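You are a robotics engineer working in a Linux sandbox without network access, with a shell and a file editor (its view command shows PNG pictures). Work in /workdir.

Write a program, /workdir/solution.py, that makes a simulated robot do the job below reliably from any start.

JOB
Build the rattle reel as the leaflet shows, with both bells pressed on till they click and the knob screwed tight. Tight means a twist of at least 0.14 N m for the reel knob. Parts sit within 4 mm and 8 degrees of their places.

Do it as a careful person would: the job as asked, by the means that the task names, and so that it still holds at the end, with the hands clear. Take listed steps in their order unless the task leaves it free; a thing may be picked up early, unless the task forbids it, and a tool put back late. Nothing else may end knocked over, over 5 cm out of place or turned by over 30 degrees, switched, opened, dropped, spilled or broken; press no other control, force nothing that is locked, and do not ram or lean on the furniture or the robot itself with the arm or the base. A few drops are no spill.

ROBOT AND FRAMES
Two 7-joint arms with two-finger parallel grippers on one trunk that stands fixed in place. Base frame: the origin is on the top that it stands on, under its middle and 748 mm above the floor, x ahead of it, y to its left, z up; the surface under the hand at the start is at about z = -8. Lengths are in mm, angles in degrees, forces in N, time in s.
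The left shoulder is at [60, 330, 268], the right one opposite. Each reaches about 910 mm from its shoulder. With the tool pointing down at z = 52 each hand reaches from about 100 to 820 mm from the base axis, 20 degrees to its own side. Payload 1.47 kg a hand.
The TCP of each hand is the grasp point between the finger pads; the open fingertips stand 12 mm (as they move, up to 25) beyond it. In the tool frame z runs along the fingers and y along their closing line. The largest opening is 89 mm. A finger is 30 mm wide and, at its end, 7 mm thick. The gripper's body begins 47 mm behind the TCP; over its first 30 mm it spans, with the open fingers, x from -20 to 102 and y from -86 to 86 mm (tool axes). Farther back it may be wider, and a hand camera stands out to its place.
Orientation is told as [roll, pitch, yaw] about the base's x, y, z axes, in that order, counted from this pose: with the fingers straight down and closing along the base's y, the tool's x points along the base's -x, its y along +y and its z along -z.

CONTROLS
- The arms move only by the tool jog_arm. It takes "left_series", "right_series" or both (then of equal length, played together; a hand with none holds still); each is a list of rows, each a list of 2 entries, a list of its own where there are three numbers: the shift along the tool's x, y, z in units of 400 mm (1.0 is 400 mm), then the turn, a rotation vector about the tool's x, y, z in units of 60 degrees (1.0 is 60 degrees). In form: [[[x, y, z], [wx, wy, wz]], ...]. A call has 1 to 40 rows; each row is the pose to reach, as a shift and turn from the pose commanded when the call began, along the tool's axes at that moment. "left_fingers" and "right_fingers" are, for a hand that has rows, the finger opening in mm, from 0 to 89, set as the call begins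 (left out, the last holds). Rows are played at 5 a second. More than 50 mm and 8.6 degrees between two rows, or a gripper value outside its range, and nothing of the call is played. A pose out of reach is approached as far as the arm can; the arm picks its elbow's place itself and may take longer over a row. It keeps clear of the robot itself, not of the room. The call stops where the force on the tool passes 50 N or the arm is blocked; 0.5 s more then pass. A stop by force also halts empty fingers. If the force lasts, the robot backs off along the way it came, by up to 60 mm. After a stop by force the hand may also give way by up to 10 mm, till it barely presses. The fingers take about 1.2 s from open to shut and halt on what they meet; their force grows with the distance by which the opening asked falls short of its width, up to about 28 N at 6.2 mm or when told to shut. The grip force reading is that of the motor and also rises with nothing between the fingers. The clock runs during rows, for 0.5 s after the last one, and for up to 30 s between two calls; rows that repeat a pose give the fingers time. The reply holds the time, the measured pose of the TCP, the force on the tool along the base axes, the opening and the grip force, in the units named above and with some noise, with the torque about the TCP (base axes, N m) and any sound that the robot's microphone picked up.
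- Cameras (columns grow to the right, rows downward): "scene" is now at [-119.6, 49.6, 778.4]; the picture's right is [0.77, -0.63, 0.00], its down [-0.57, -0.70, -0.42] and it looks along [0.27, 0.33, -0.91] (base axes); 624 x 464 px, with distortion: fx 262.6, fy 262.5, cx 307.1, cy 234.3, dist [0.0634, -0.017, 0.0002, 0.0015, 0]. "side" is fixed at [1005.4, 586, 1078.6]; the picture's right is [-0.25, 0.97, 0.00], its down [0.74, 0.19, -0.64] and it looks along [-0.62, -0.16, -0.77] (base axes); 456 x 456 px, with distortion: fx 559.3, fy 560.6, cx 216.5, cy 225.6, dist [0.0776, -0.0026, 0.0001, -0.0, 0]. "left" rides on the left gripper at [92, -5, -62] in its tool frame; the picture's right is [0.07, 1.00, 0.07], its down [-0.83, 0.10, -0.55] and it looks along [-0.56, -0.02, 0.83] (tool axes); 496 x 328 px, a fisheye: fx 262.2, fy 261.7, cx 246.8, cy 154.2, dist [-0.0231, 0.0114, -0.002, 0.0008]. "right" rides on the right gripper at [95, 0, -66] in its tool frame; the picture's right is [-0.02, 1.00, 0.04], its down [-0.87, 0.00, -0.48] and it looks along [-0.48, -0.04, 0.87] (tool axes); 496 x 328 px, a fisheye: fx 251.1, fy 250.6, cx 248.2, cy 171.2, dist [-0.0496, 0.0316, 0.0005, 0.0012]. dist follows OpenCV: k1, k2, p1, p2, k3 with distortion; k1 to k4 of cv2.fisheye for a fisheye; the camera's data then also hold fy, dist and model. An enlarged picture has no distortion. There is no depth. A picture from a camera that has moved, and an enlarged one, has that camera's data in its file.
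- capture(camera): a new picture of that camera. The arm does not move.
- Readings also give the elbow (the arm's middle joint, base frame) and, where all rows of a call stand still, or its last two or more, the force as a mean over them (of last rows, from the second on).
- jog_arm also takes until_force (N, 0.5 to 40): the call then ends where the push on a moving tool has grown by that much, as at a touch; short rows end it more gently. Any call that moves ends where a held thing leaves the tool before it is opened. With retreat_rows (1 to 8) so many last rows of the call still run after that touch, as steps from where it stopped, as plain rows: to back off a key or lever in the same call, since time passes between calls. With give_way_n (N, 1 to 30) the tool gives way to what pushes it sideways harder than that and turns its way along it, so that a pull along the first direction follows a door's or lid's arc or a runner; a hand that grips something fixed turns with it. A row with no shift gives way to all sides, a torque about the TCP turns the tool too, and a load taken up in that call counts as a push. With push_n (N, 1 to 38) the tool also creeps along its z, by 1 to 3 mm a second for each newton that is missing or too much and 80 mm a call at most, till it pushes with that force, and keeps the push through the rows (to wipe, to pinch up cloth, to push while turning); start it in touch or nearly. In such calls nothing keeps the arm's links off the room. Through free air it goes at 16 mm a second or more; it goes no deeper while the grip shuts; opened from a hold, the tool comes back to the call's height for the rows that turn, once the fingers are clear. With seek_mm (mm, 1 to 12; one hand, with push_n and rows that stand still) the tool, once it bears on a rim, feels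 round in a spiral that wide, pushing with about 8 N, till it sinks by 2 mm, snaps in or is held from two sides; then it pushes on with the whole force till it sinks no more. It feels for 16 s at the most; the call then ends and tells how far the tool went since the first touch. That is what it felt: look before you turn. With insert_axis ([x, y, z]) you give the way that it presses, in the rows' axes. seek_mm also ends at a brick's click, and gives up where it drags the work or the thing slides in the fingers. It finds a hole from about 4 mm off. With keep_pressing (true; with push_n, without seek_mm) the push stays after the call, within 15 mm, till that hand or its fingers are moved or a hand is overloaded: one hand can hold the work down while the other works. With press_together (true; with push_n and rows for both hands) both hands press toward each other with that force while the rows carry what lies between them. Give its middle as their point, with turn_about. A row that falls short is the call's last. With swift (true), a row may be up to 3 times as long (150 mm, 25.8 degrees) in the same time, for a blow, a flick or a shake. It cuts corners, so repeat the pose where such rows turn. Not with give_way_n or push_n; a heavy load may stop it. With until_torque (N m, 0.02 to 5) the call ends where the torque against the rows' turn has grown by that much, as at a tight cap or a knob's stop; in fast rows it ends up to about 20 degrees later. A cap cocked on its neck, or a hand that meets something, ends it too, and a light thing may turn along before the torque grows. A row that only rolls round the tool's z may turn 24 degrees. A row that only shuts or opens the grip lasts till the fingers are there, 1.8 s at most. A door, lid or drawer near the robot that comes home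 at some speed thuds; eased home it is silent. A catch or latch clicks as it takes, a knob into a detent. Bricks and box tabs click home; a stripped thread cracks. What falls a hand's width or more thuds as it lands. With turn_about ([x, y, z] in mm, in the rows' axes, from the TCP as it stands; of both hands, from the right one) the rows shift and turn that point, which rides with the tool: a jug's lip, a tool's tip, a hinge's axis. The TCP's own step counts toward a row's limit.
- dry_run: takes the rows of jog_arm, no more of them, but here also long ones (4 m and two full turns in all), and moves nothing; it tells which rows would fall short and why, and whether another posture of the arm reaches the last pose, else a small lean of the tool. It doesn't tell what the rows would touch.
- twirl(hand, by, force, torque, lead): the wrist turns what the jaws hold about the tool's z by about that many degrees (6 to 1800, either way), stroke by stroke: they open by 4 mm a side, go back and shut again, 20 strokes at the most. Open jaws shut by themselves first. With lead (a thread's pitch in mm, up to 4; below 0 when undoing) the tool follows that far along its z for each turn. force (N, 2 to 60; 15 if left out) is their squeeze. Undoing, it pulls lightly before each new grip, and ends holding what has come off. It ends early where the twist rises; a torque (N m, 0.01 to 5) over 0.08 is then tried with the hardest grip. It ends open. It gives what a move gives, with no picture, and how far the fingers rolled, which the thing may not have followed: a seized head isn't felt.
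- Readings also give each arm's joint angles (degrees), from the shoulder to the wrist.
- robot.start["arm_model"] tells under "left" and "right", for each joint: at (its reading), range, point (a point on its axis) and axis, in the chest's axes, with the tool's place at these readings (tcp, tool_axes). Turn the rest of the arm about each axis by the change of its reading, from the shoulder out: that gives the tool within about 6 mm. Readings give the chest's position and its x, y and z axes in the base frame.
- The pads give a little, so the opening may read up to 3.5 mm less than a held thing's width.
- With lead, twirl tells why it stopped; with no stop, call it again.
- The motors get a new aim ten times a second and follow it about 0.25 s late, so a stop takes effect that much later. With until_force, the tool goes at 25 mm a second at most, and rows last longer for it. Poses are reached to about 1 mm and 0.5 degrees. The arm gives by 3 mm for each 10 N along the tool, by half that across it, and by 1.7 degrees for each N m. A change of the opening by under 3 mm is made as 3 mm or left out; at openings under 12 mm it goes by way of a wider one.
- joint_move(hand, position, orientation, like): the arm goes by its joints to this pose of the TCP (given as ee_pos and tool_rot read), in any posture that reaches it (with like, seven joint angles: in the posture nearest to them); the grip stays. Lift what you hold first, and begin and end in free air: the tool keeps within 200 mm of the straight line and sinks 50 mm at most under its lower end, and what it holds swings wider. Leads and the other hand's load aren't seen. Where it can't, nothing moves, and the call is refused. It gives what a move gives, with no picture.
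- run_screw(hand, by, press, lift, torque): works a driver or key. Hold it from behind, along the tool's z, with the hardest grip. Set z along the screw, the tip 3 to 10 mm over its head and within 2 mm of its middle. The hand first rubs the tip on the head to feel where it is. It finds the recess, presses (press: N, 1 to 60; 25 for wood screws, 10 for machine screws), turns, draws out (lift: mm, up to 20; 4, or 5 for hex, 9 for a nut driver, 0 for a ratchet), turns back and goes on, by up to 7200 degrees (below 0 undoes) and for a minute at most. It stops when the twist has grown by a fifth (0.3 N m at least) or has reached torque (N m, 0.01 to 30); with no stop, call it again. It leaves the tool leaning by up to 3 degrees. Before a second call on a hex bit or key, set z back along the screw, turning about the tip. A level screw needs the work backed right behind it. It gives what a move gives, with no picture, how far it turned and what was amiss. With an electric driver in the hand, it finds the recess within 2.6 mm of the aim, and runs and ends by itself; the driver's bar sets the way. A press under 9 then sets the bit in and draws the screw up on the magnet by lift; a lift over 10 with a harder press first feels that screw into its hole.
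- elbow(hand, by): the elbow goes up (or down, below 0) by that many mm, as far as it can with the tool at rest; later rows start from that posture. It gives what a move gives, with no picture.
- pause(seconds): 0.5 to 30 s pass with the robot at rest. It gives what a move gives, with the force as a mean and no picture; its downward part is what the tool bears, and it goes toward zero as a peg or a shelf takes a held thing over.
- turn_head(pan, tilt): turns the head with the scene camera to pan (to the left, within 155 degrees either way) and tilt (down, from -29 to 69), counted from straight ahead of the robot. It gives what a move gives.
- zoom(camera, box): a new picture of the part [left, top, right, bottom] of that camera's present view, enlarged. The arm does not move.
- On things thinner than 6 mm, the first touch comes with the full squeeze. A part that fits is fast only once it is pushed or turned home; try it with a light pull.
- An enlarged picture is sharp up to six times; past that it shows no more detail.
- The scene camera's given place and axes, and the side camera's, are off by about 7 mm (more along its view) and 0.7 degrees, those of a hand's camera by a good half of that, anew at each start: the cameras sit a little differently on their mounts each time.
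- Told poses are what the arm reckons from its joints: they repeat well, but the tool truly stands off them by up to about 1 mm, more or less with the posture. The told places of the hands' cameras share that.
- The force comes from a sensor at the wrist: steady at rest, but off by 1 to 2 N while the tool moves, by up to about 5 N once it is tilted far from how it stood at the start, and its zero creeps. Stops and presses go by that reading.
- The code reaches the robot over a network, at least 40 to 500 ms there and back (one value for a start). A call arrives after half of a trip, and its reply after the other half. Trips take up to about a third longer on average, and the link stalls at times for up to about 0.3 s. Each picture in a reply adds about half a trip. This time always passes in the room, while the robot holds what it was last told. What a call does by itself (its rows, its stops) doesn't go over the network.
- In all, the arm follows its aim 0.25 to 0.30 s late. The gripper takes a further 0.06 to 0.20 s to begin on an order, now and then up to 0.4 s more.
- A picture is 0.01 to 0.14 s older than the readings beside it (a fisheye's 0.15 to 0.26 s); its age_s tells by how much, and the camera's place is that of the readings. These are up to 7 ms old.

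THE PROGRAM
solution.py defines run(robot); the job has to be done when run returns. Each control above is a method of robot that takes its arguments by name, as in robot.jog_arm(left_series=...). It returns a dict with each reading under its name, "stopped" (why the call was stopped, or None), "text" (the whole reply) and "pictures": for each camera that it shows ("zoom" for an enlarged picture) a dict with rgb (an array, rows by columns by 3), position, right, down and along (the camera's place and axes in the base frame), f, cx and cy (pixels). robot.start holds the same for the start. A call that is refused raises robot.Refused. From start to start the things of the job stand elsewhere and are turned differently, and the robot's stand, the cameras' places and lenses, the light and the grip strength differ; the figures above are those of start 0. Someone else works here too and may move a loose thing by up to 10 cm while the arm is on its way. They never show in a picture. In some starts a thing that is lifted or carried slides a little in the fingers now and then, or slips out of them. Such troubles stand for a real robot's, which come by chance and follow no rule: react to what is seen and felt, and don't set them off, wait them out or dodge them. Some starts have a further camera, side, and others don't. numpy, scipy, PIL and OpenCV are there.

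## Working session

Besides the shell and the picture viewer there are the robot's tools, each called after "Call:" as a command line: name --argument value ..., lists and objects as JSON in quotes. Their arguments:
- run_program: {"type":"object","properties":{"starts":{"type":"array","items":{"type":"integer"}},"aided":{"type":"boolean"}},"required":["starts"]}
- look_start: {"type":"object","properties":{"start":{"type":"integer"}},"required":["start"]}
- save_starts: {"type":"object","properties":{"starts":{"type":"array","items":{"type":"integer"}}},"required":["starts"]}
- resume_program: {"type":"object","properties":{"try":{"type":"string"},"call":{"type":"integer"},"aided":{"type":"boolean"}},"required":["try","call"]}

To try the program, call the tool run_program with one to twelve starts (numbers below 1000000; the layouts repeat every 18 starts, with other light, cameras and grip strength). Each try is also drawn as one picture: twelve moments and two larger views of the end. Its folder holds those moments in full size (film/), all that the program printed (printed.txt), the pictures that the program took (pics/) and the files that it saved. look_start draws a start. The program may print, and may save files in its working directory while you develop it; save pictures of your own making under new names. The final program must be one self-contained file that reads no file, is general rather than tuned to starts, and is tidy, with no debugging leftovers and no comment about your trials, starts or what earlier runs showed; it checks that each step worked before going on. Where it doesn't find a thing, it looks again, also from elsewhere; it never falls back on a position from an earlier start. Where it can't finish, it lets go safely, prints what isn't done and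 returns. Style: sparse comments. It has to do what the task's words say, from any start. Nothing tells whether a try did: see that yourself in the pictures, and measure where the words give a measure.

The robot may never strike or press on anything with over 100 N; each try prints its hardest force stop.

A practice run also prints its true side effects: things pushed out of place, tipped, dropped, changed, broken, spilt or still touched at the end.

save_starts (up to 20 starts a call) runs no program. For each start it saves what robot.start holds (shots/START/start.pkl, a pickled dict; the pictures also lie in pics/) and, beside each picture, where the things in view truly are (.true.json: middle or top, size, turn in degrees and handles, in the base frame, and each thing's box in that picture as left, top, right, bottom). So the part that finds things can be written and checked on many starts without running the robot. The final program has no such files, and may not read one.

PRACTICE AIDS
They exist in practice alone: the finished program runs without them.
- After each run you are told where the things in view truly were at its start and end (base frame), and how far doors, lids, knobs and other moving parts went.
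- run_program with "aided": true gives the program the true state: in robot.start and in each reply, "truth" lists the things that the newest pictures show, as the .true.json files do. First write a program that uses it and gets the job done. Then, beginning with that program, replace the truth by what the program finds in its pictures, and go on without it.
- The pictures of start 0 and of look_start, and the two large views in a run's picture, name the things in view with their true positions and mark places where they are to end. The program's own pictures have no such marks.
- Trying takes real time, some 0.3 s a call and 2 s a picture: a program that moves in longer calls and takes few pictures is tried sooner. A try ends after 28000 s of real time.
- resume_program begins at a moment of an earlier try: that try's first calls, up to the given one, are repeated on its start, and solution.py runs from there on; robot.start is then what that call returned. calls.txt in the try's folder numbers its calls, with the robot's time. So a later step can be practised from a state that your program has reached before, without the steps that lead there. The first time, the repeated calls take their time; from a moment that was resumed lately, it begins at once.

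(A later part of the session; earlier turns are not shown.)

View /workdir/tmp/a.png

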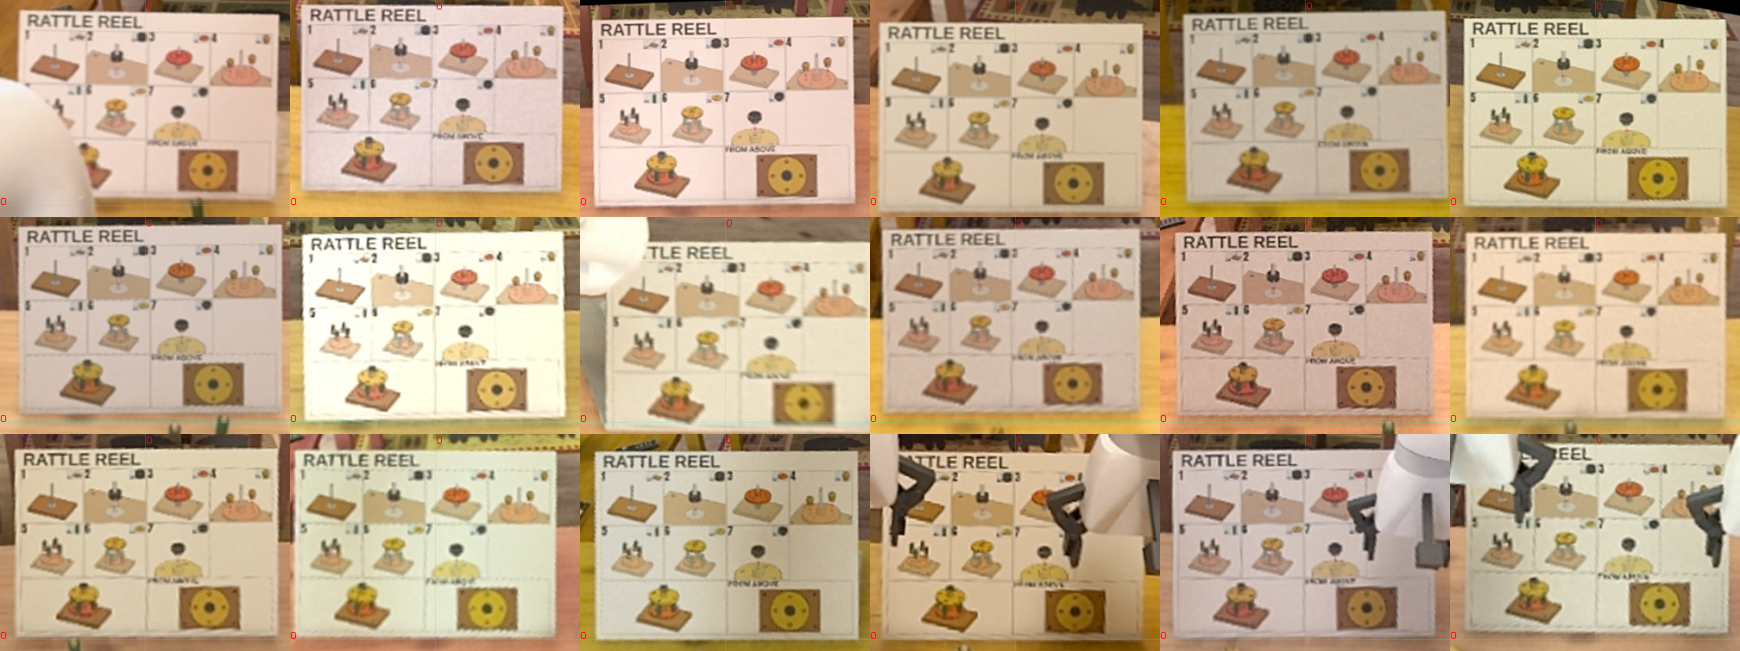

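View /workdir/tmp/b.png

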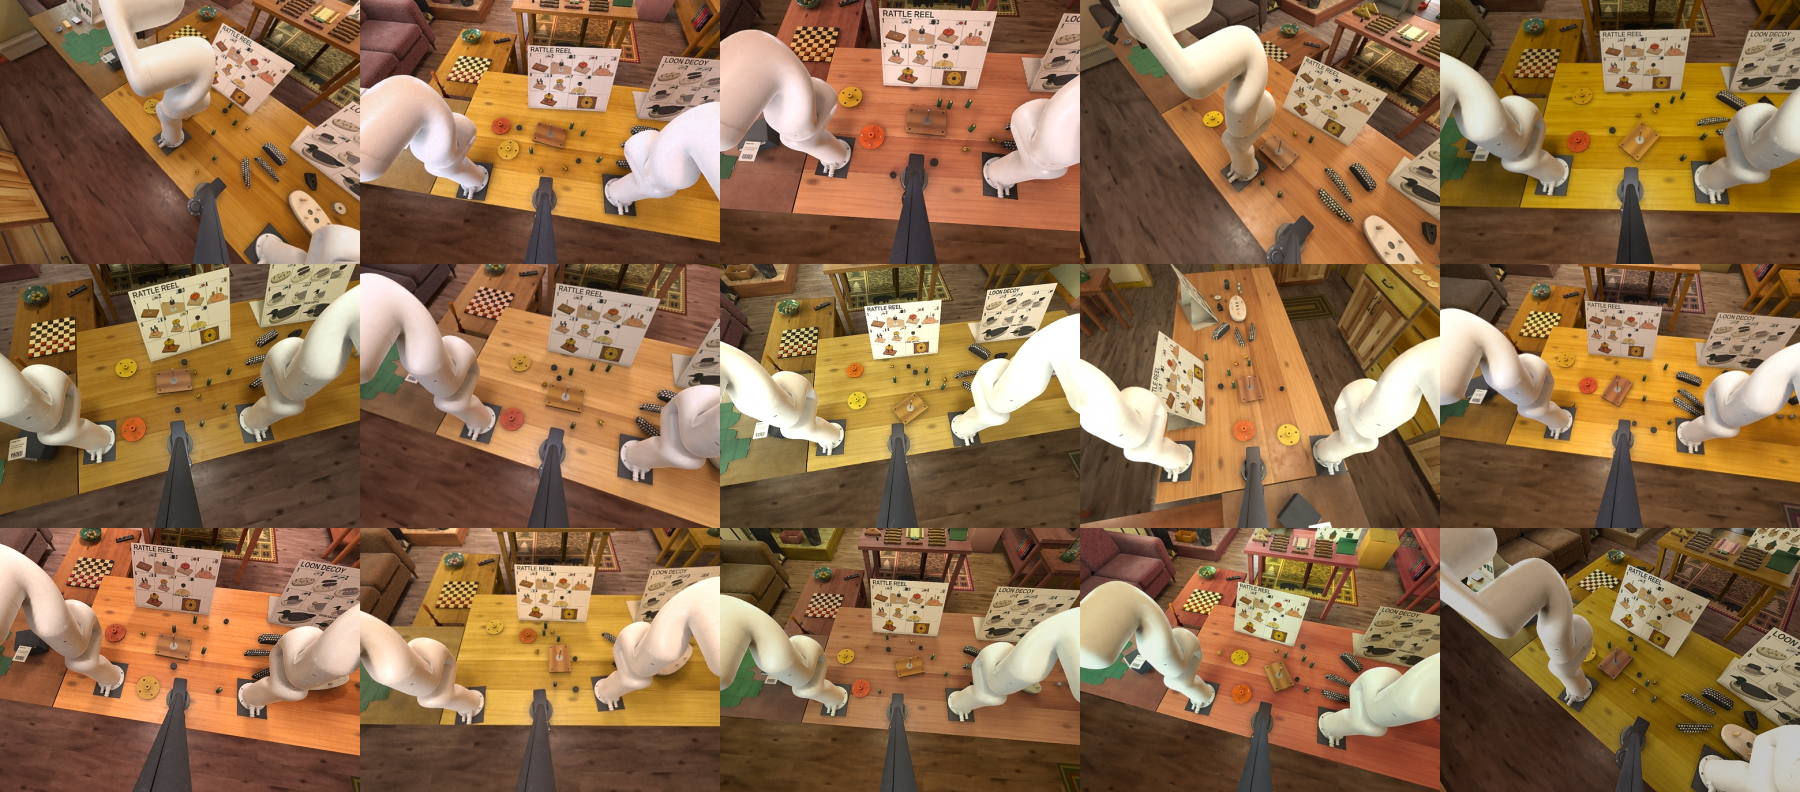

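```bash
cd /workdir && cat build.sh && ls src tools exp runs && wc -l src/*
```

```text
#!/bin/bash
cd /workdir; cat src/[1-8]*.py > tools/lib.py; cat src/[1-8]*.py ${1:-src/90_run.py} > solution.py
exp:
base.py
survey.py

runs:
002_start0
003_start2
004_start2
005_start0
005_start1
005_start4
006_start11
006_start12
006_start13
006_start15
006_start16
006_start17
006_start3
006_start5
006_start6
006_start7
006_start8
006_start9

src:
10_geom.py
20_shapes.py
30_vision.py
50_arm.py

tools:
dev.py
dims.py
lib.py
logv.py
mont.py
rect.py
tr.py
   88 src/10_geom.py
   96 src/20_shapes.py
  100 src/30_vision.py
   90 src/50_arm.py
  374 total
```

```bash
cd /workdir && cat src/10_geom.py src/20_shapes.py src/30_vision.py src/50_arm.py
```

```text
"""Builds the rattle reel: spacer, pegged disc, two bells, four rungs, cover disc, knob."""
import itertools

import cv2
import numpy as np
from scipy.optimize import least_squares
from scipy.spatial import cKDTree
from scipy.spatial.transform import Rotation

# ---------------------------------------------------------------- geometry

X, Y, Z = np.eye(3)
DOWN = np.diag([-1.0, 1.0, -1.0])


def norm(v):
    return np.linalg.norm(v, axis=-1)


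def unit(v):
    return v / (norm(v)[..., None] + 1e-12)


def turn(rotvec):
    return Rotation.from_rotvec(np.array(rotvec, float), degrees=True).as_matrix()


def rotvec(R):
    return Rotation.from_matrix(R).as_rotvec(degrees=True)


def heading(v):
    return np.degrees(np.arctan2(v[1], v[0]))


def compass(degrees):
    a = np.radians(degrees)
    return np.stack([np.cos(a), np.sin(a), 0 * a], -1)


def wrap(degrees, period=360):
    return (degrees + period / 2) % period - period / 2


def angle(a, b):
    return np.degrees(np.arctan2(norm(np.cross(a, b)), a @ b))


def swing(a, b):
    """The least turn that takes direction a to direction b."""
    return turn(unit(np.cross(a, b)) * angle(a, b))


class Pose:
    def __init__(self, p=(0, 0, 0), R=None):
        self.p = np.array(p, float)
        self.R = np.eye(3) if R is None else np.array(R, float)

    def __matmul__(self, other):
        return Pose(self(other.p), self.R @ other.R)

    def __call__(self, points):
        return np.asarray(points, float) @ self.R.T + self.p

    def __add__(self, shift):
        return Pose(self.p + shift, self.R)

    @property
    def inv(self):
        return Pose(-self.R.T @ self.p, self.R.T)

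    @property
    def axis(self):
        return self.R[:, 2]

    @property
    def yaw(self):
        return heading(self.R[:, 0])

    def turned(self, R, about):
        return Pose(about + R @ (self.p - about), R @ self.R)


def finger_tip(opening):
    """How far the fingertips stand beyond the TCP; the fingers swing on 55 mm links."""
    return np.sqrt(55 ** 2 - (opening / 2 - 9) ** 2) - 30


# ---------------------------------------------------------------- the kit, at full size

class Shape:
    """Turned bodies (x, y, outline as radius and height), flat circles (x, y, z, radius, facing) and a board."""

    def __init__(self, name, bodies, circles=(), board=None, period=None):
        self.name, self.circles, self.board, self.period = name, list(circles), board, period
        self.bodies = [(x, y, np.array(outline, float)) for x, y, outline in bodies]
        self.height = max(o[:, 1].max() for _, _, o in self.bodies)
        self.radius = np.hypot(*board[:2]) if board else self.bodies[0][2][:, 0].max()

    def inside(self, P, skin=0.25):
        hit = np.zeros(P.shape[:-1], bool)
        for x, y, o in self.bodies:
            z = o[:, 1] + 1e-4 * np.arange(len(o))
            r = np.minimum(np.interp(P[..., 2] + skin, z, o[:, 0], 0, 0), np.interp(P[..., 2] - skin, z, o[:, 0], 0, 0))
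            hit |= np.hypot(P[..., 0] - x, P[..., 1] - y) < r - skin
        if self.board:
            a, b, h = self.board
            hit |= (abs(P - h / 2 * Z) < np.array([a, b, h / 2]) - skin).all(-1)
        return hit

    def hides(self, P, eye):
        steps = np.r_[0.8, 1.6, np.arange(2.5, max(2.2 * self.radius, 1.2 * self.height, 110), 2.5)]
        return self.inside(P[:, None] + unit(eye - P)[:, None] * steps[:, None]).any(1)

    def edges(self, eye, density=1.0):
        """Points and tangents of the edges and outlines that show from the eye."""
        points, tangents = [], []

        def ring(centre, r):
            out = compass(np.linspace(0, 360, max(8, int(12 * density * r ** 0.6)), endpoint=False))
            return centre + r * out, out

        def line(a, b):
            n = int(np.ceil(1.6 * density * norm(b - a) ** 0.65))
            points.append(a + (b - a) * ((np.arange(n) + 0.5) / n)[:, None])
            tangents.append(np.tile(unit(b - a), (n, 1)))

        for x, y, o in self.bodies:
            foot = np.array([x, y, 0.0])
            e = eye - foot
            step = np.diff(np.vstack([[0, o[0, 1]], o, [0, o[-1, 1]]]), axis=0)
            normals = unit(step[:, ::-1] * [1, -1])
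            for i, (r, z) in enumerate(o):
                P, out = ring(foot + z * Z, r)
                below, above = (((eye - P) * (n[0] * out + n[1] * Z)).sum(1) > 0 for n in normals[i:i + 2])
                keep = below | above if normals[i] @ normals[i + 1] < 0.66 else below ^ above
                points.append(P[keep])
                tangents.append(np.cross(Z, out[keep]))
                nr, nz = normals[i + 1]
                if nr > 0.01 and abs(c := (r - nz * (e[2] - z) / nr) / (norm(e[:2]) + 1e-9)) < 1:
                    for side in (-1, 1):
                        out = compass(heading(e) + side * np.degrees(np.arccos(c)))
                        line(foot + r * out + z * Z, foot + o[i + 1, 0] * out + o[i + 1, 1] * Z)
        for x, y, z, r, facing in self.circles:
            if (eye[2] - z) * facing > 0:
                P, out = ring(np.array([x, y, z]), r)
                points.append(P)
                tangents.append(np.cross(Z, out))
        if self.board:
            corners = np.array([[1, 1, 1], [-1, 1, 1], [-1, -1, 1], [1, -1, 1]]) * np.array(self.board, float)
            for a, b in zip(corners, np.roll(corners, 1, 0)):
                line(a, b)
        P, T = np.vstack(points), np.vstack(tangents)
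        shown = ~self.hides(P, eye)
        return P[shown], T[shown]


def around(radius, degrees):
    return [tuple(radius * compass(a)[:2]) for a in degrees]


PEGS, STUDS = around(40, (0, 90, 180, 270)), around(33.3, (45, 225))
DISC = [(53, 0), (54, 1), (54, 9), (53.2, 9.6), (13, 10)]
SCREWS = [(x, y, 18, 4.3, 1) for x in (-70, 70) for y in (-45, 45)]

PLATE = Shape('wall plate', [(0, 0, [(4, 18), (4, 124.6), (3, 126.3)])], SCREWS + [(0, 0, 18, 20, 1)],
              board=(84.6, 59.6, 17.2), period=180)
SPACER = Shape('spacer', [(0, 0, [(13, 0), (13, 14)])], [(0, 0, 14, 4.6, 1), (0, 0, 0, 4.6, -1)])
PEGGED = Shape('pegged disc', [(0, 0, DISC + [(13, 30)])]
               + [(x, y, [(4, 10), (4, 17.2), (2, 20)]) for x, y in PEGS]
               + [(x, y, [(3, 10), (3, 14.2), (1.8, 15.9)]) for x, y in STUDS],
               [(0, 0, 30, 4.6, 1), (0, 0, 0, 4.6, -1)], period=180)
BELL = Shape('bell', [(0, 0, [(8, 0), (8, 7.8), (9.9, 9.7), (10.5, 10.9), (10.5, 20), (9.6, 21.8), (4.1, 26.6)])],
             [(0, 0, 0, 3.5, -1)])
RUNG = Shape('rung', [(0, 0, [(9.5, 0), (9.5, 50), (4.6, 50), (4.6, 57.1), (2.1, 60.6)])], [(0, 0, 0, 4.6, -1)])
COVER = Shape('cover disc', [(0, 0, DISC + [(13, 26)])],
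              [(0, 0, 26, 4.6, 1), (0, 0, 0, 4.6, -1)] + [(x, y, z, 5.2, s) for x, y in PEGS for z, s in ((10, 1), (0, -1))],
              period=90)
KNOB = Shape('knob', [(0, 0, [(10, 0), (10, 9), (16.1, 9), (16.1, 19), (15.3, 20)])])

KIT = {PLATE: 1, SPACER: 1, PEGGED: 1, BELL: 2, RUNG: 4, COVER: 1, KNOB: 1}
SEAT = {SPACER: 18, PEGGED: 32, BELL: 42, RUNG: 42, COVER: 92, KNOB: 118}


# ---------------------------------------------------------------- fitting shapes to pictures

OPPONENT = np.array([[0.33, 0.33, 0.33], [1.0, -1.0, 0.0], [0.4, 0.4, -0.8]], np.float32)


def sample(image, uv):
    flat = uv.reshape(-1, 2).astype(np.float32)
    padded = np.vstack([flat, np.zeros((1024 - len(flat) % 1024, 2), np.float32)]).reshape(-1, 1024, 2)
    out = cv2.remap(image, padded, None, cv2.INTER_LINEAR)
    return out.reshape((-1,) + image.shape[2:])[:len(flat)].reshape(uv.shape[:-1] + image.shape[2:])


def blur(image, sigma):
    return cv2.GaussianBlur(image, (0, 0), sigma)


class View:
    """An enlarged (pinhole) picture; `open` marks the pixels that the robot doesn't cover."""

    def __init__(self, picture, camera, tool=None):
        self.rgb = np.asarray(picture['rgb'], np.float32)
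        self.camera, self.tool = camera, tool
        self.f = picture['f']
        self.centre = np.array([picture['cx'], picture['cy']])
        self.colour = blur(self.rgb @ OPPONENT.T, 0.8)
        self.open = np.zeros(self.rgb.shape[:2], np.float32)
        self.open[3:-3, 3:-3] = 1

    def project(self, P):
        q = self.camera.inv(P)
        return q[..., :2] / np.maximum(q[..., 2:], 1) * self.f + self.centre

    def pixels_per_mm(self, point):
        return self.f / max(self.camera.inv(point)[2], 1)

    def cover(self, corners):
        if self.camera.inv(corners)[:, 2].min() > 10:
            cv2.fillConvexPoly(self.open, cv2.convexHull(np.int32(self.project(corners))), 0)

    def outline(self, shape, pose, size, density=1.0, others=()):
        """Edge points in the shape's frame, their pixels and their normals in the picture."""
        P, T = shape.edges(pose.inv(self.camera.p) / size, density)
        for other, at in others:
            shown = ~other.hides(at.inv(pose(P * size)) / size, at.inv(self.camera.p) / size)
            P, T = P[shown], T[shown]
        uv = self.project(pose(P * size))
        along = unit(self.project(pose((P + 0.1 * T) * size)) - uv)
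        return P, uv, along[:, ::-1] * [1, -1]

    def match(self, shape, pose, size, reach, others=()):
        """For each edge point the likeliest edge of the picture within `reach` pixels, and its weight."""
        P, uv, n = self.outline(shape, pose, size, others=others)
        keep = sample(self.open, uv) > 0.99
        P, uv, n = P[keep], uv[keep], n[keep]
        offsets = np.arange(-np.ceil(reach) - 2, np.ceil(reach) + 2.1, 0.5)
        across = uv[:, None] + n[:, None] * offsets[:, None]
        side = (n[:, ::-1] * [1, -1])[:, None]
        strips = [sample(self.colour, across + k * side) for k in (-1.5, 0, 1.5)]
        mean = sum(strips) / 3
        slope = norm(mean[:, 2:] - mean[:, :-2])
        skew = norm(strips[2] - strips[0])[:, 2:-2] / 3
        left, mid, right = slope[:, :-2], slope[:, 1:-1], slope[:, 2:]
        peak = (mid >= left) & (mid > right) & (skew < 0.55 * mid) & (sample(self.open, across[:, 2:-2]) > 0.99)
        contrast = mid / np.sqrt(mean[:, 2:-2, 0] + 15)
        strength = peak * contrast ** 2 / (contrast ** 2 + 0.3 ** 2)
        where = offsets[2:-2] + 0.25 * (right - left) / np.maximum(2 * mid - left - right, 1e-6) * peak
        best = np.arange(len(P)), (strength * np.exp(-1.2 * (where / reach) ** 2)).argmax(1)
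        return P, uv + n * where[best][:, None], n, strength[best]


class Fit:
    """Moves a shape onto its edges. `slack` is how far it may shift (mm) and turn (degrees) along `axes`."""

    def __init__(self, shape, views, pose, size, slack, reach=2.0, axes=np.eye(3), others=()):
        slack = np.array(slack, float)
        middle = pose(Z * shape.height * size / 2 * (shape.board is None))

        def moved(x):
            return pose.turned(turn(axes @ (x * slack)[3:]), middle) + axes @ (x * slack)[:3]

        def misses(x):
            at = moved(x)
            return np.concatenate([((v.project(at(P * size)) - uv) * n).sum(1) for v, (P, uv, n, _) in zip(views, found)])

        x = np.zeros(6)
        first = max(2.5, reach * max(v.pixels_per_mm(middle) for v in views))
        for span in np.geomspace(first, 2.0, 5):
            found = [v.match(shape, moved(x), size, span, others) for v in views]
            strength = np.concatenate([f[3] for f in found])
            r = misses(x)
            J = np.stack([(misses(x + 1e-3 * e) - r) / 1e-3 for e in np.eye(6)], 1)
            for _ in range(4):
                w = strength / (1 + (r / (0.35 * span)) ** 2) ** 2 / (0.6 * span) ** 2
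                step = -np.linalg.solve(J.T @ (J * w[:, None]) + np.eye(6), J.T @ (w * r) + x)
                x, r = x + step, r + J @ step
        self.pose, self.found, self.count = moved(x), found, len(r)
        self.support = strength * np.exp(-(r / 1.5) ** 2)
        self.score = self.support.sum() / (len(r) + 10)


# ---------------------------------------------------------------- the arms

# Balls that fill the upright right arm (the left is its mirror image): link, place from the shoulder, radius.
ARM_BALLS = np.array(
    [(0, 0, 0, -235, 50), (0, 0, 0, -180, 50), (0, 0, 0, -120, 50), (1, 0, 0, -60, 52), (1, 0, -5, 0, 56),
     (2, 0, 90, 0, 54), (2, 0, 92, 60, 50), (2, 0, 80, 112, 52), (2, 0, 20, 115, 54), (2, 0, 0, 170, 48),
     (3, 18, 0, 235, 50), (3, 52, 5, 293, 54), (4, 52, -70, 293, 48), (4, 20, -72, 335, 46),
     (4, -20, -50, 370, 48), (4, -25, 0, 385, 48), (4, -25, 0, 435, 45), (5, -25, 0, 485, 44), (5, -25, 10, 535, 46),
     (5, -25, 50, 585, 40), (5, -25, 55, 635, 42), (6, -25, -5, 635, 48), (6, -65, 0, 640, 44),
     (6, -101, 0, 630, 46), (6, -101, 0, 680, 44), (7, -101, 0, 720, 46)], float)


def gripper_balls(opening):
    """Balls (x, y, z, radius) that fill the gripper and its camera, in the tool's frame."""
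    tip, y = finger_tip(opening), opening / 2
    knuckle = np.array([0, 55 + 0.28 * opening, -40 - 0.28 * opening, 9])
    half = [(x, y + 3.5, tip - d, 3.5) for x in np.linspace(-12.5, 12.5, 5) for d in (3.5, 10, 18, 27, 36)]
    half += [(x, y + 9, tip - d, 4.5) for x in (-5, 5) for d in (14, 23, 32)]
    half += [(x, *(a * np.array([y + 11, tip - 46]) + (1 - a) * np.array([26, -50])), 9) for x in (-8, 8) for a in (1, 0.5)]
    half += [a * knuckle + (1 - a) * np.array([0, y + 16, tip - 50, 9]) for a in (0.33, 0.66, 1)]
    half += [(x, side, -55, 8) for x in (-17, 0, 17) for side in (5, 15, 30, 45)]
    half += [(0, 27, -75, 28), (0, 22, -105, 32), (0, 12, -135, 38), (0, 0, -75, 28)]
    half += [(x, 11, z, 8) for x in (-51, -38) for z in (-88, -102, -116)]
    half += [(93, 4, -81, 19), (68, 0, -101, 9), (50, 0, -113, 9)]
    half = np.array(half, float)
    return np.vstack([half, half * [1, -1, 1, 1]])


class Kinematics:
    def __init__(self, model, chest):
        self.axes, self.points = unit(np.array(model['axis']) @ chest.R.T), chest(model['point'])
        self.low, self.high = np.array(model['range']).T
        R, t = (a[0] for a in self.links(-np.array([model['at']])))
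        self.tool = Pose(t[7], R[7]) @ chest @ Pose(model['tcp'], turn(rotvec(np.array(model['tool_axes']).T)))
        self.axes = np.einsum('jab,jb->ja', R[:7], self.axes)
        self.points = np.einsum('jab,jb->ja', R[:7], self.points) + t[:7]
        self.shoulder = self.points[0]

    def links(self, q):
        """For each row of joint angles, how each link has moved from the upright arm."""
        R, t = np.tile(np.eye(3), (len(q), 8, 1, 1)), np.zeros((len(q), 8, 3))
        for j, (axis, point) in enumerate(zip(self.axes, self.points)):
            K, a = np.cross(np.eye(3), axis), np.radians(q[:, j])[:, None, None]
            R[:, j + 1] = R[:, j] @ (np.eye(3) + np.sin(a) * K + (1 - np.cos(a)) * (K @ K))
            t[:, j + 1] = t[:, j] + (R[:, j] - R[:, j + 1]) @ point
        return R, t

    def pose(self, q):
        R, t = self.links(np.array([q], float))
        return Pose(t[0, 7], R[0, 7]) @ self.tool

    def balls(self, q, tool_balls):
        R, t = self.links(q)
        link = np.r_[ARM_BALLS[:, 0], [7] * len(tool_balls)].astype(int)
        upright = np.vstack([ARM_BALLS[:, 1:4] * [1, self.axes[0, 2], 1] + self.shoulder, self.tool(tool_balls[:, :3])])
        return np.einsum('nkab,kb->nka', R[:, link], upright) + t[:, link], np.r_[ARM_BALLS[:, 4], tool_balls[:, 3]]

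    def facing(self, bearing, lean=-15, bend=125):
        """The plain elbow-up posture toward a bearing, tool down."""
        return np.array([bearing * self.axes[0, 2], lean, 0, bend, 0, 180 - lean - bend, 0])

    def margin(self, q):
        return np.minimum(q - self.low, self.high - q)

    def solve(self, poses, seeds):
        """Joint angles near each seed for its pose, and whether they reach it."""
        p, aim = np.array([a.p for a in poses]), np.array([a.R for a in poses])
        q = np.array(seeds, float)
        low, high = self.low + 2, self.high - 2
        for step in range(28):
            R, t = self.links(q)
            tcp = R[:, 7] @ self.tool.p + t[:, 7]
            have = R[:, 7] @ self.tool.R
            M = have.transpose(0, 2, 1) @ aim
            roll = np.degrees(np.arctan2(M[:, 1, 0] - M[:, 0, 1], M[:, 0, 0] + M[:, 1, 1]))
            error = np.hstack([(p - tcp) / 300, np.cross(have[:, :, 2], aim[:, :, 2])])
            if step == 27 or abs(error).max() < 3e-4:
                break
            axes = np.einsum('njab,jb->nja', R[:, :6], self.axes[:6])
            points = np.einsum('njab,jb->nja', R[:, :6], self.points[:6]) + t[:, :6]
            z = have[:, None, :, 2]
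            J = np.concatenate([np.cross(axes, tcp[:, None] - points) / 300, axes - (axes * z).sum(2, keepdims=True) * z], 2)
            for _ in range(2):
                dq = np.degrees(np.linalg.solve(J @ J.transpose(0, 2, 1) + 2e-3 * np.eye(6), J @ error[..., None]))[..., 0]
                J = J * ~((q[:, :6] <= low[:6]) & (dq < 0) | (q[:, :6] >= high[:6]) & (dq > 0))[..., None]
            q[:, :6] = np.clip(q[:, :6] + dq / np.maximum(1, abs(dq).max(1, keepdims=True) / 25), low[:6], high[:6])
        q[:, 6] = wrap(q[:, 6] + roll * (self.axes[6] @ self.tool.axis))
        return q, (norm(error) < 4e-3) & (M[:, 2, 2] > 0) & (self.margin(q)[:, 6] > 2)
```

```bash
cd /workdir && cat tools/dev.py exp/survey.py tools/tr.py tools/mont.py tools/logv.py
```

```text
import sys,pickle;sys.path.insert(0,'/workdir/tools');sys.path.insert(0,'/workdir/exp')
from lib import *
from mont import mont
from base import project
from tr import truth
np.set_printoptions(precision=2,suppress=True,linewidth=200)
def start(s):return pickle.load(open(f'/workdir/shots/{s}/start.pkl','rb'))
def kin(st,h):return Kinematics(st['arm_model'][h],Pose(st['chest position'],np.array(st['chest axes']).T))
import pickle,time
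def fish(pic,P):
    A=np.array([pic['right'],pic['down'],pic['along']]);q=(np.atleast_2d(P)-pic['position'])@A.T
    x=q[:,:2]/q[:,2:];r=norm(x)[:,None]+1e-12;t=np.arctan(r);k=pic['dist']
    return x/r*t*(1+k[0]*t**2+k[1]*t**4+k[2]*t**6+k[3]*t**8)*pic['f']+[pic['cx'],pic['cy']]
def run(robot):
    st=dict(robot.start);log=[]
    def rec(z,c,tag):log.append(dict(pic=dict(z),cam=c,tag=tag,st={k:v for k,v in st.items() if k!='pictures'}))
    K={h:Kinematics(st['arm_model'][h],Pose(st['chest position'],np.array(st['chest axes']).T)) for h in('left','right')}
    st.update(robot.jog_arm(**{h+'_series':[[[0,0,-(400-st[h+'_ee_pos'][2])/400*k/5],[0,0,0]] for k in range(1,6)] for h in K}))
    def jm(h,q):
        P=K[h].pose(q);t=time.time();t0=st['t'];q0=np.array(st[h+'_joint angles'])
        try:
            r=robot.joint_move(hand=h,position=P.p.tolist(),orientation=Rotation.from_matrix(P.R@DOWN).as_euler('xyz',degrees=True).tolist(),like=q.tolist())
        except robot.Refused as e:
            print('refused',e);return
        st.update(r)
    for h,sg in(('left',1),('right',-1)):
        q=K[h].facing(sg*95,-10,100);q[6]=st[h+'_joint angles'][6];jm(h,q)
    p=robot.capture(camera='scene')['pictures']['scene'];rec(p,'scene','full')
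    rec(robot.zoom(camera='scene',box=[0,0,624,464])['pictures']['zoom'],'scene','wide')
    f=p['f']
    for a,b in((-.8,.04),(-.04,.8)):
        for c,d in((-.66,-.04),(-.12,.5)):
            z=robot.zoom(camera='scene',box=[int(p['cx']+a*f),int(p['cy']+c*f),int(p['cx']+b*f),int(p['cy']+d*f)])['pictures']['zoom'];rec(z,'scene','tile')
    T={}
    for x in robot.start['truth']:T.setdefault(x['name'],[]).append(np.array(x['centre']))
    for P in T['reel wall plate']+T['sleigh bell']:
        h='left' if P[1]>0 else 'right';k=K[h]
        az=heading(P-k.shoulder);rr=np.clip(norm((P-k.shoulder)[:2]),300,520)
        pose=Pose(k.shoulder*[1,1,0]+rr*compass(az)+Z*340,turn(Z*(az+90))@DOWN)+(-60*compass(az+90))
        q,ok=k.solve([pose],[k.facing(az)]);home=np.array(st[h+'_joint angles']);jm(h,q[0])
        rec(robot.zoom(camera=h,box=[128,0,368,240])['pictures']['zoom'],h,'hand');jm(h,home)
    pickle.dump(log,open('log.pkl','wb'))
import json,glob,pickle
def truth(s):
    d={}
    for f in glob.glob(f'/workdir/shots/{s}/pics/*.true.json'):
        for t in json.load(open(f))['things']:
            d[(t['name'],tuple(t['centre']))]=t
    return [d[k] for k in sorted(d)]
if __name__=='__main__':
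  import sys
  for s in map(int,sys.argv[1:]):
    st=pickle.load(open(f'shots/{s}/start.pkl','rb'))
    print('==',s,st['left_ee_pos'],st['right_ee_pos'],st['head pan, tilt'],list(st['pictures']))
    o=[]
    for t in truth(s):
        c=[int(x) for x in t['centre']]
        n=t['name'].replace('reel ','').replace('sleigh ','')
        if n.startswith(('decoy','label')): o.append(f"{n[:7]}{c[:2]}");continue
        o.append(f"{n}{c}{'x'.join(str(int(x)) for x in t['size'])} y{int(t['yaw'])}"+(f" T{t['tilt']}" if t['tilt'] else ''))
    print('; '.join(o).replace(', ',','))
import sys, cv2, numpy as np
def mont(files, out, cols=3, w=520):
    ims=[]
    for f in files:
        im=cv2.imread(f) if isinstance(f,str) else f
        h=int(im.shape[0]*w/im.shape[1])
        im=cv2.resize(im,(w,h),interpolation=cv2.INTER_AREA if w<im.shape[1] else cv2.INTER_CUBIC)
        if isinstance(f,str):
            cv2.putText(im,'/'.join(f.split('/')[-3::2])[-30:],(3,12),0,0.42,(255,255,255),1)
        ims.append(im)
    rows=[]
    for i in range(0,len(ims),cols):
        r=ims[i:i+cols]; H=max(a.shape[0] for a in r)
        r=[np.pad(a,((0,H-a.shape[0]),(0,0),(0,0))) for a in r]
        r+=[np.zeros_like(r[0])]*(cols-len(r))
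        rows.append(np.hstack(r))
    cv2.imwrite(out,np.vstack(rows))
if __name__=='__main__':
    mont(sys.argv[4:],sys.argv[1],int(sys.argv[2]),int(sys.argv[3]))
import sys,pickle,cv2
sys.path.insert(0,'/workdir/tools')
from mont import mont
L=pickle.load(open(sys.argv[1]+'/log.pkl','rb'))
idx=eval('['+sys.argv[5]+']') if len(sys.argv)>5 else range(len(L))
ims=[]
for i in idx:
    im=L[i]['pic']['rgb'][:,:,::-1].copy()
    cv2.putText(im,f"{i} {L[i]['tag']}",(3,16),0,0.6,(255,255,0),2);ims.append(im)
mont(ims,sys.argv[2],int(sys.argv[3]),int(sys.argv[4]))
```

```bash
cd /workdir && python tools/logv.py runs/006_start5 /tmp/a.png 3 600 "1,2,3,4,5,6" && python tools/tr.py 5 2
```

```text
== 5 [366.0, 389.0, 305.9] [462.9, 7.7, 271.3] [7.6, 69.1] ['scene', 'right', 'left', 'side']
axle spacer[448,-202,5]26x26x14 y-95; cover disc[36,146,11]107x107x26 y127; pegged disc[301,373,13]107x107x30 y-60; knob[154,42,8]32x32x20 y3; leaflet[574,96,128]413x189x261 y-91; rung[63,-176,28]19x19x60 y126; rung[251,-94,28]19x19x60 y0; rung[353,68,28]19x19x60 y129; rung[423,-34,28]19x19x60 y-79; wall plate[258,57,61]169x119x125 y-93; bell[311,225,8]21x21x26 y-107 T94; bell[393,-97,8]21x21x26 y116 T94
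== 2 [383.2, 77.5, 345.2] [411.9, -210.5, 299.4] [-3.0, 63.0] ['scene', 'right', 'left', 'side']
axle spacer[183,120,3]26x26x14 y-139; cover disc[227,214,9]106x106x26 y-74; decoy b[461,-547]; decoy w[239,-502]; decoy w[325,-520]; pegged disc[407,141,11]106x106x30 y-38; knob[432,35,6]32x32x20 y-133; leaflet[624,-135,119]391x179x247 y-87; rung[139,-50,26]19x19x60 y1; rung[310,-320,26]19x19x60 y119; rung[419,-91,26]19x19x60 y100; rung[474,-63,26]19x19x60 y3; wall plate[276,-40,58]167x118x124 y-94; bell[293,-174,6]21x21x26 y-44 T94; bell[453,-288,6]21x21x26 y141 T94
```

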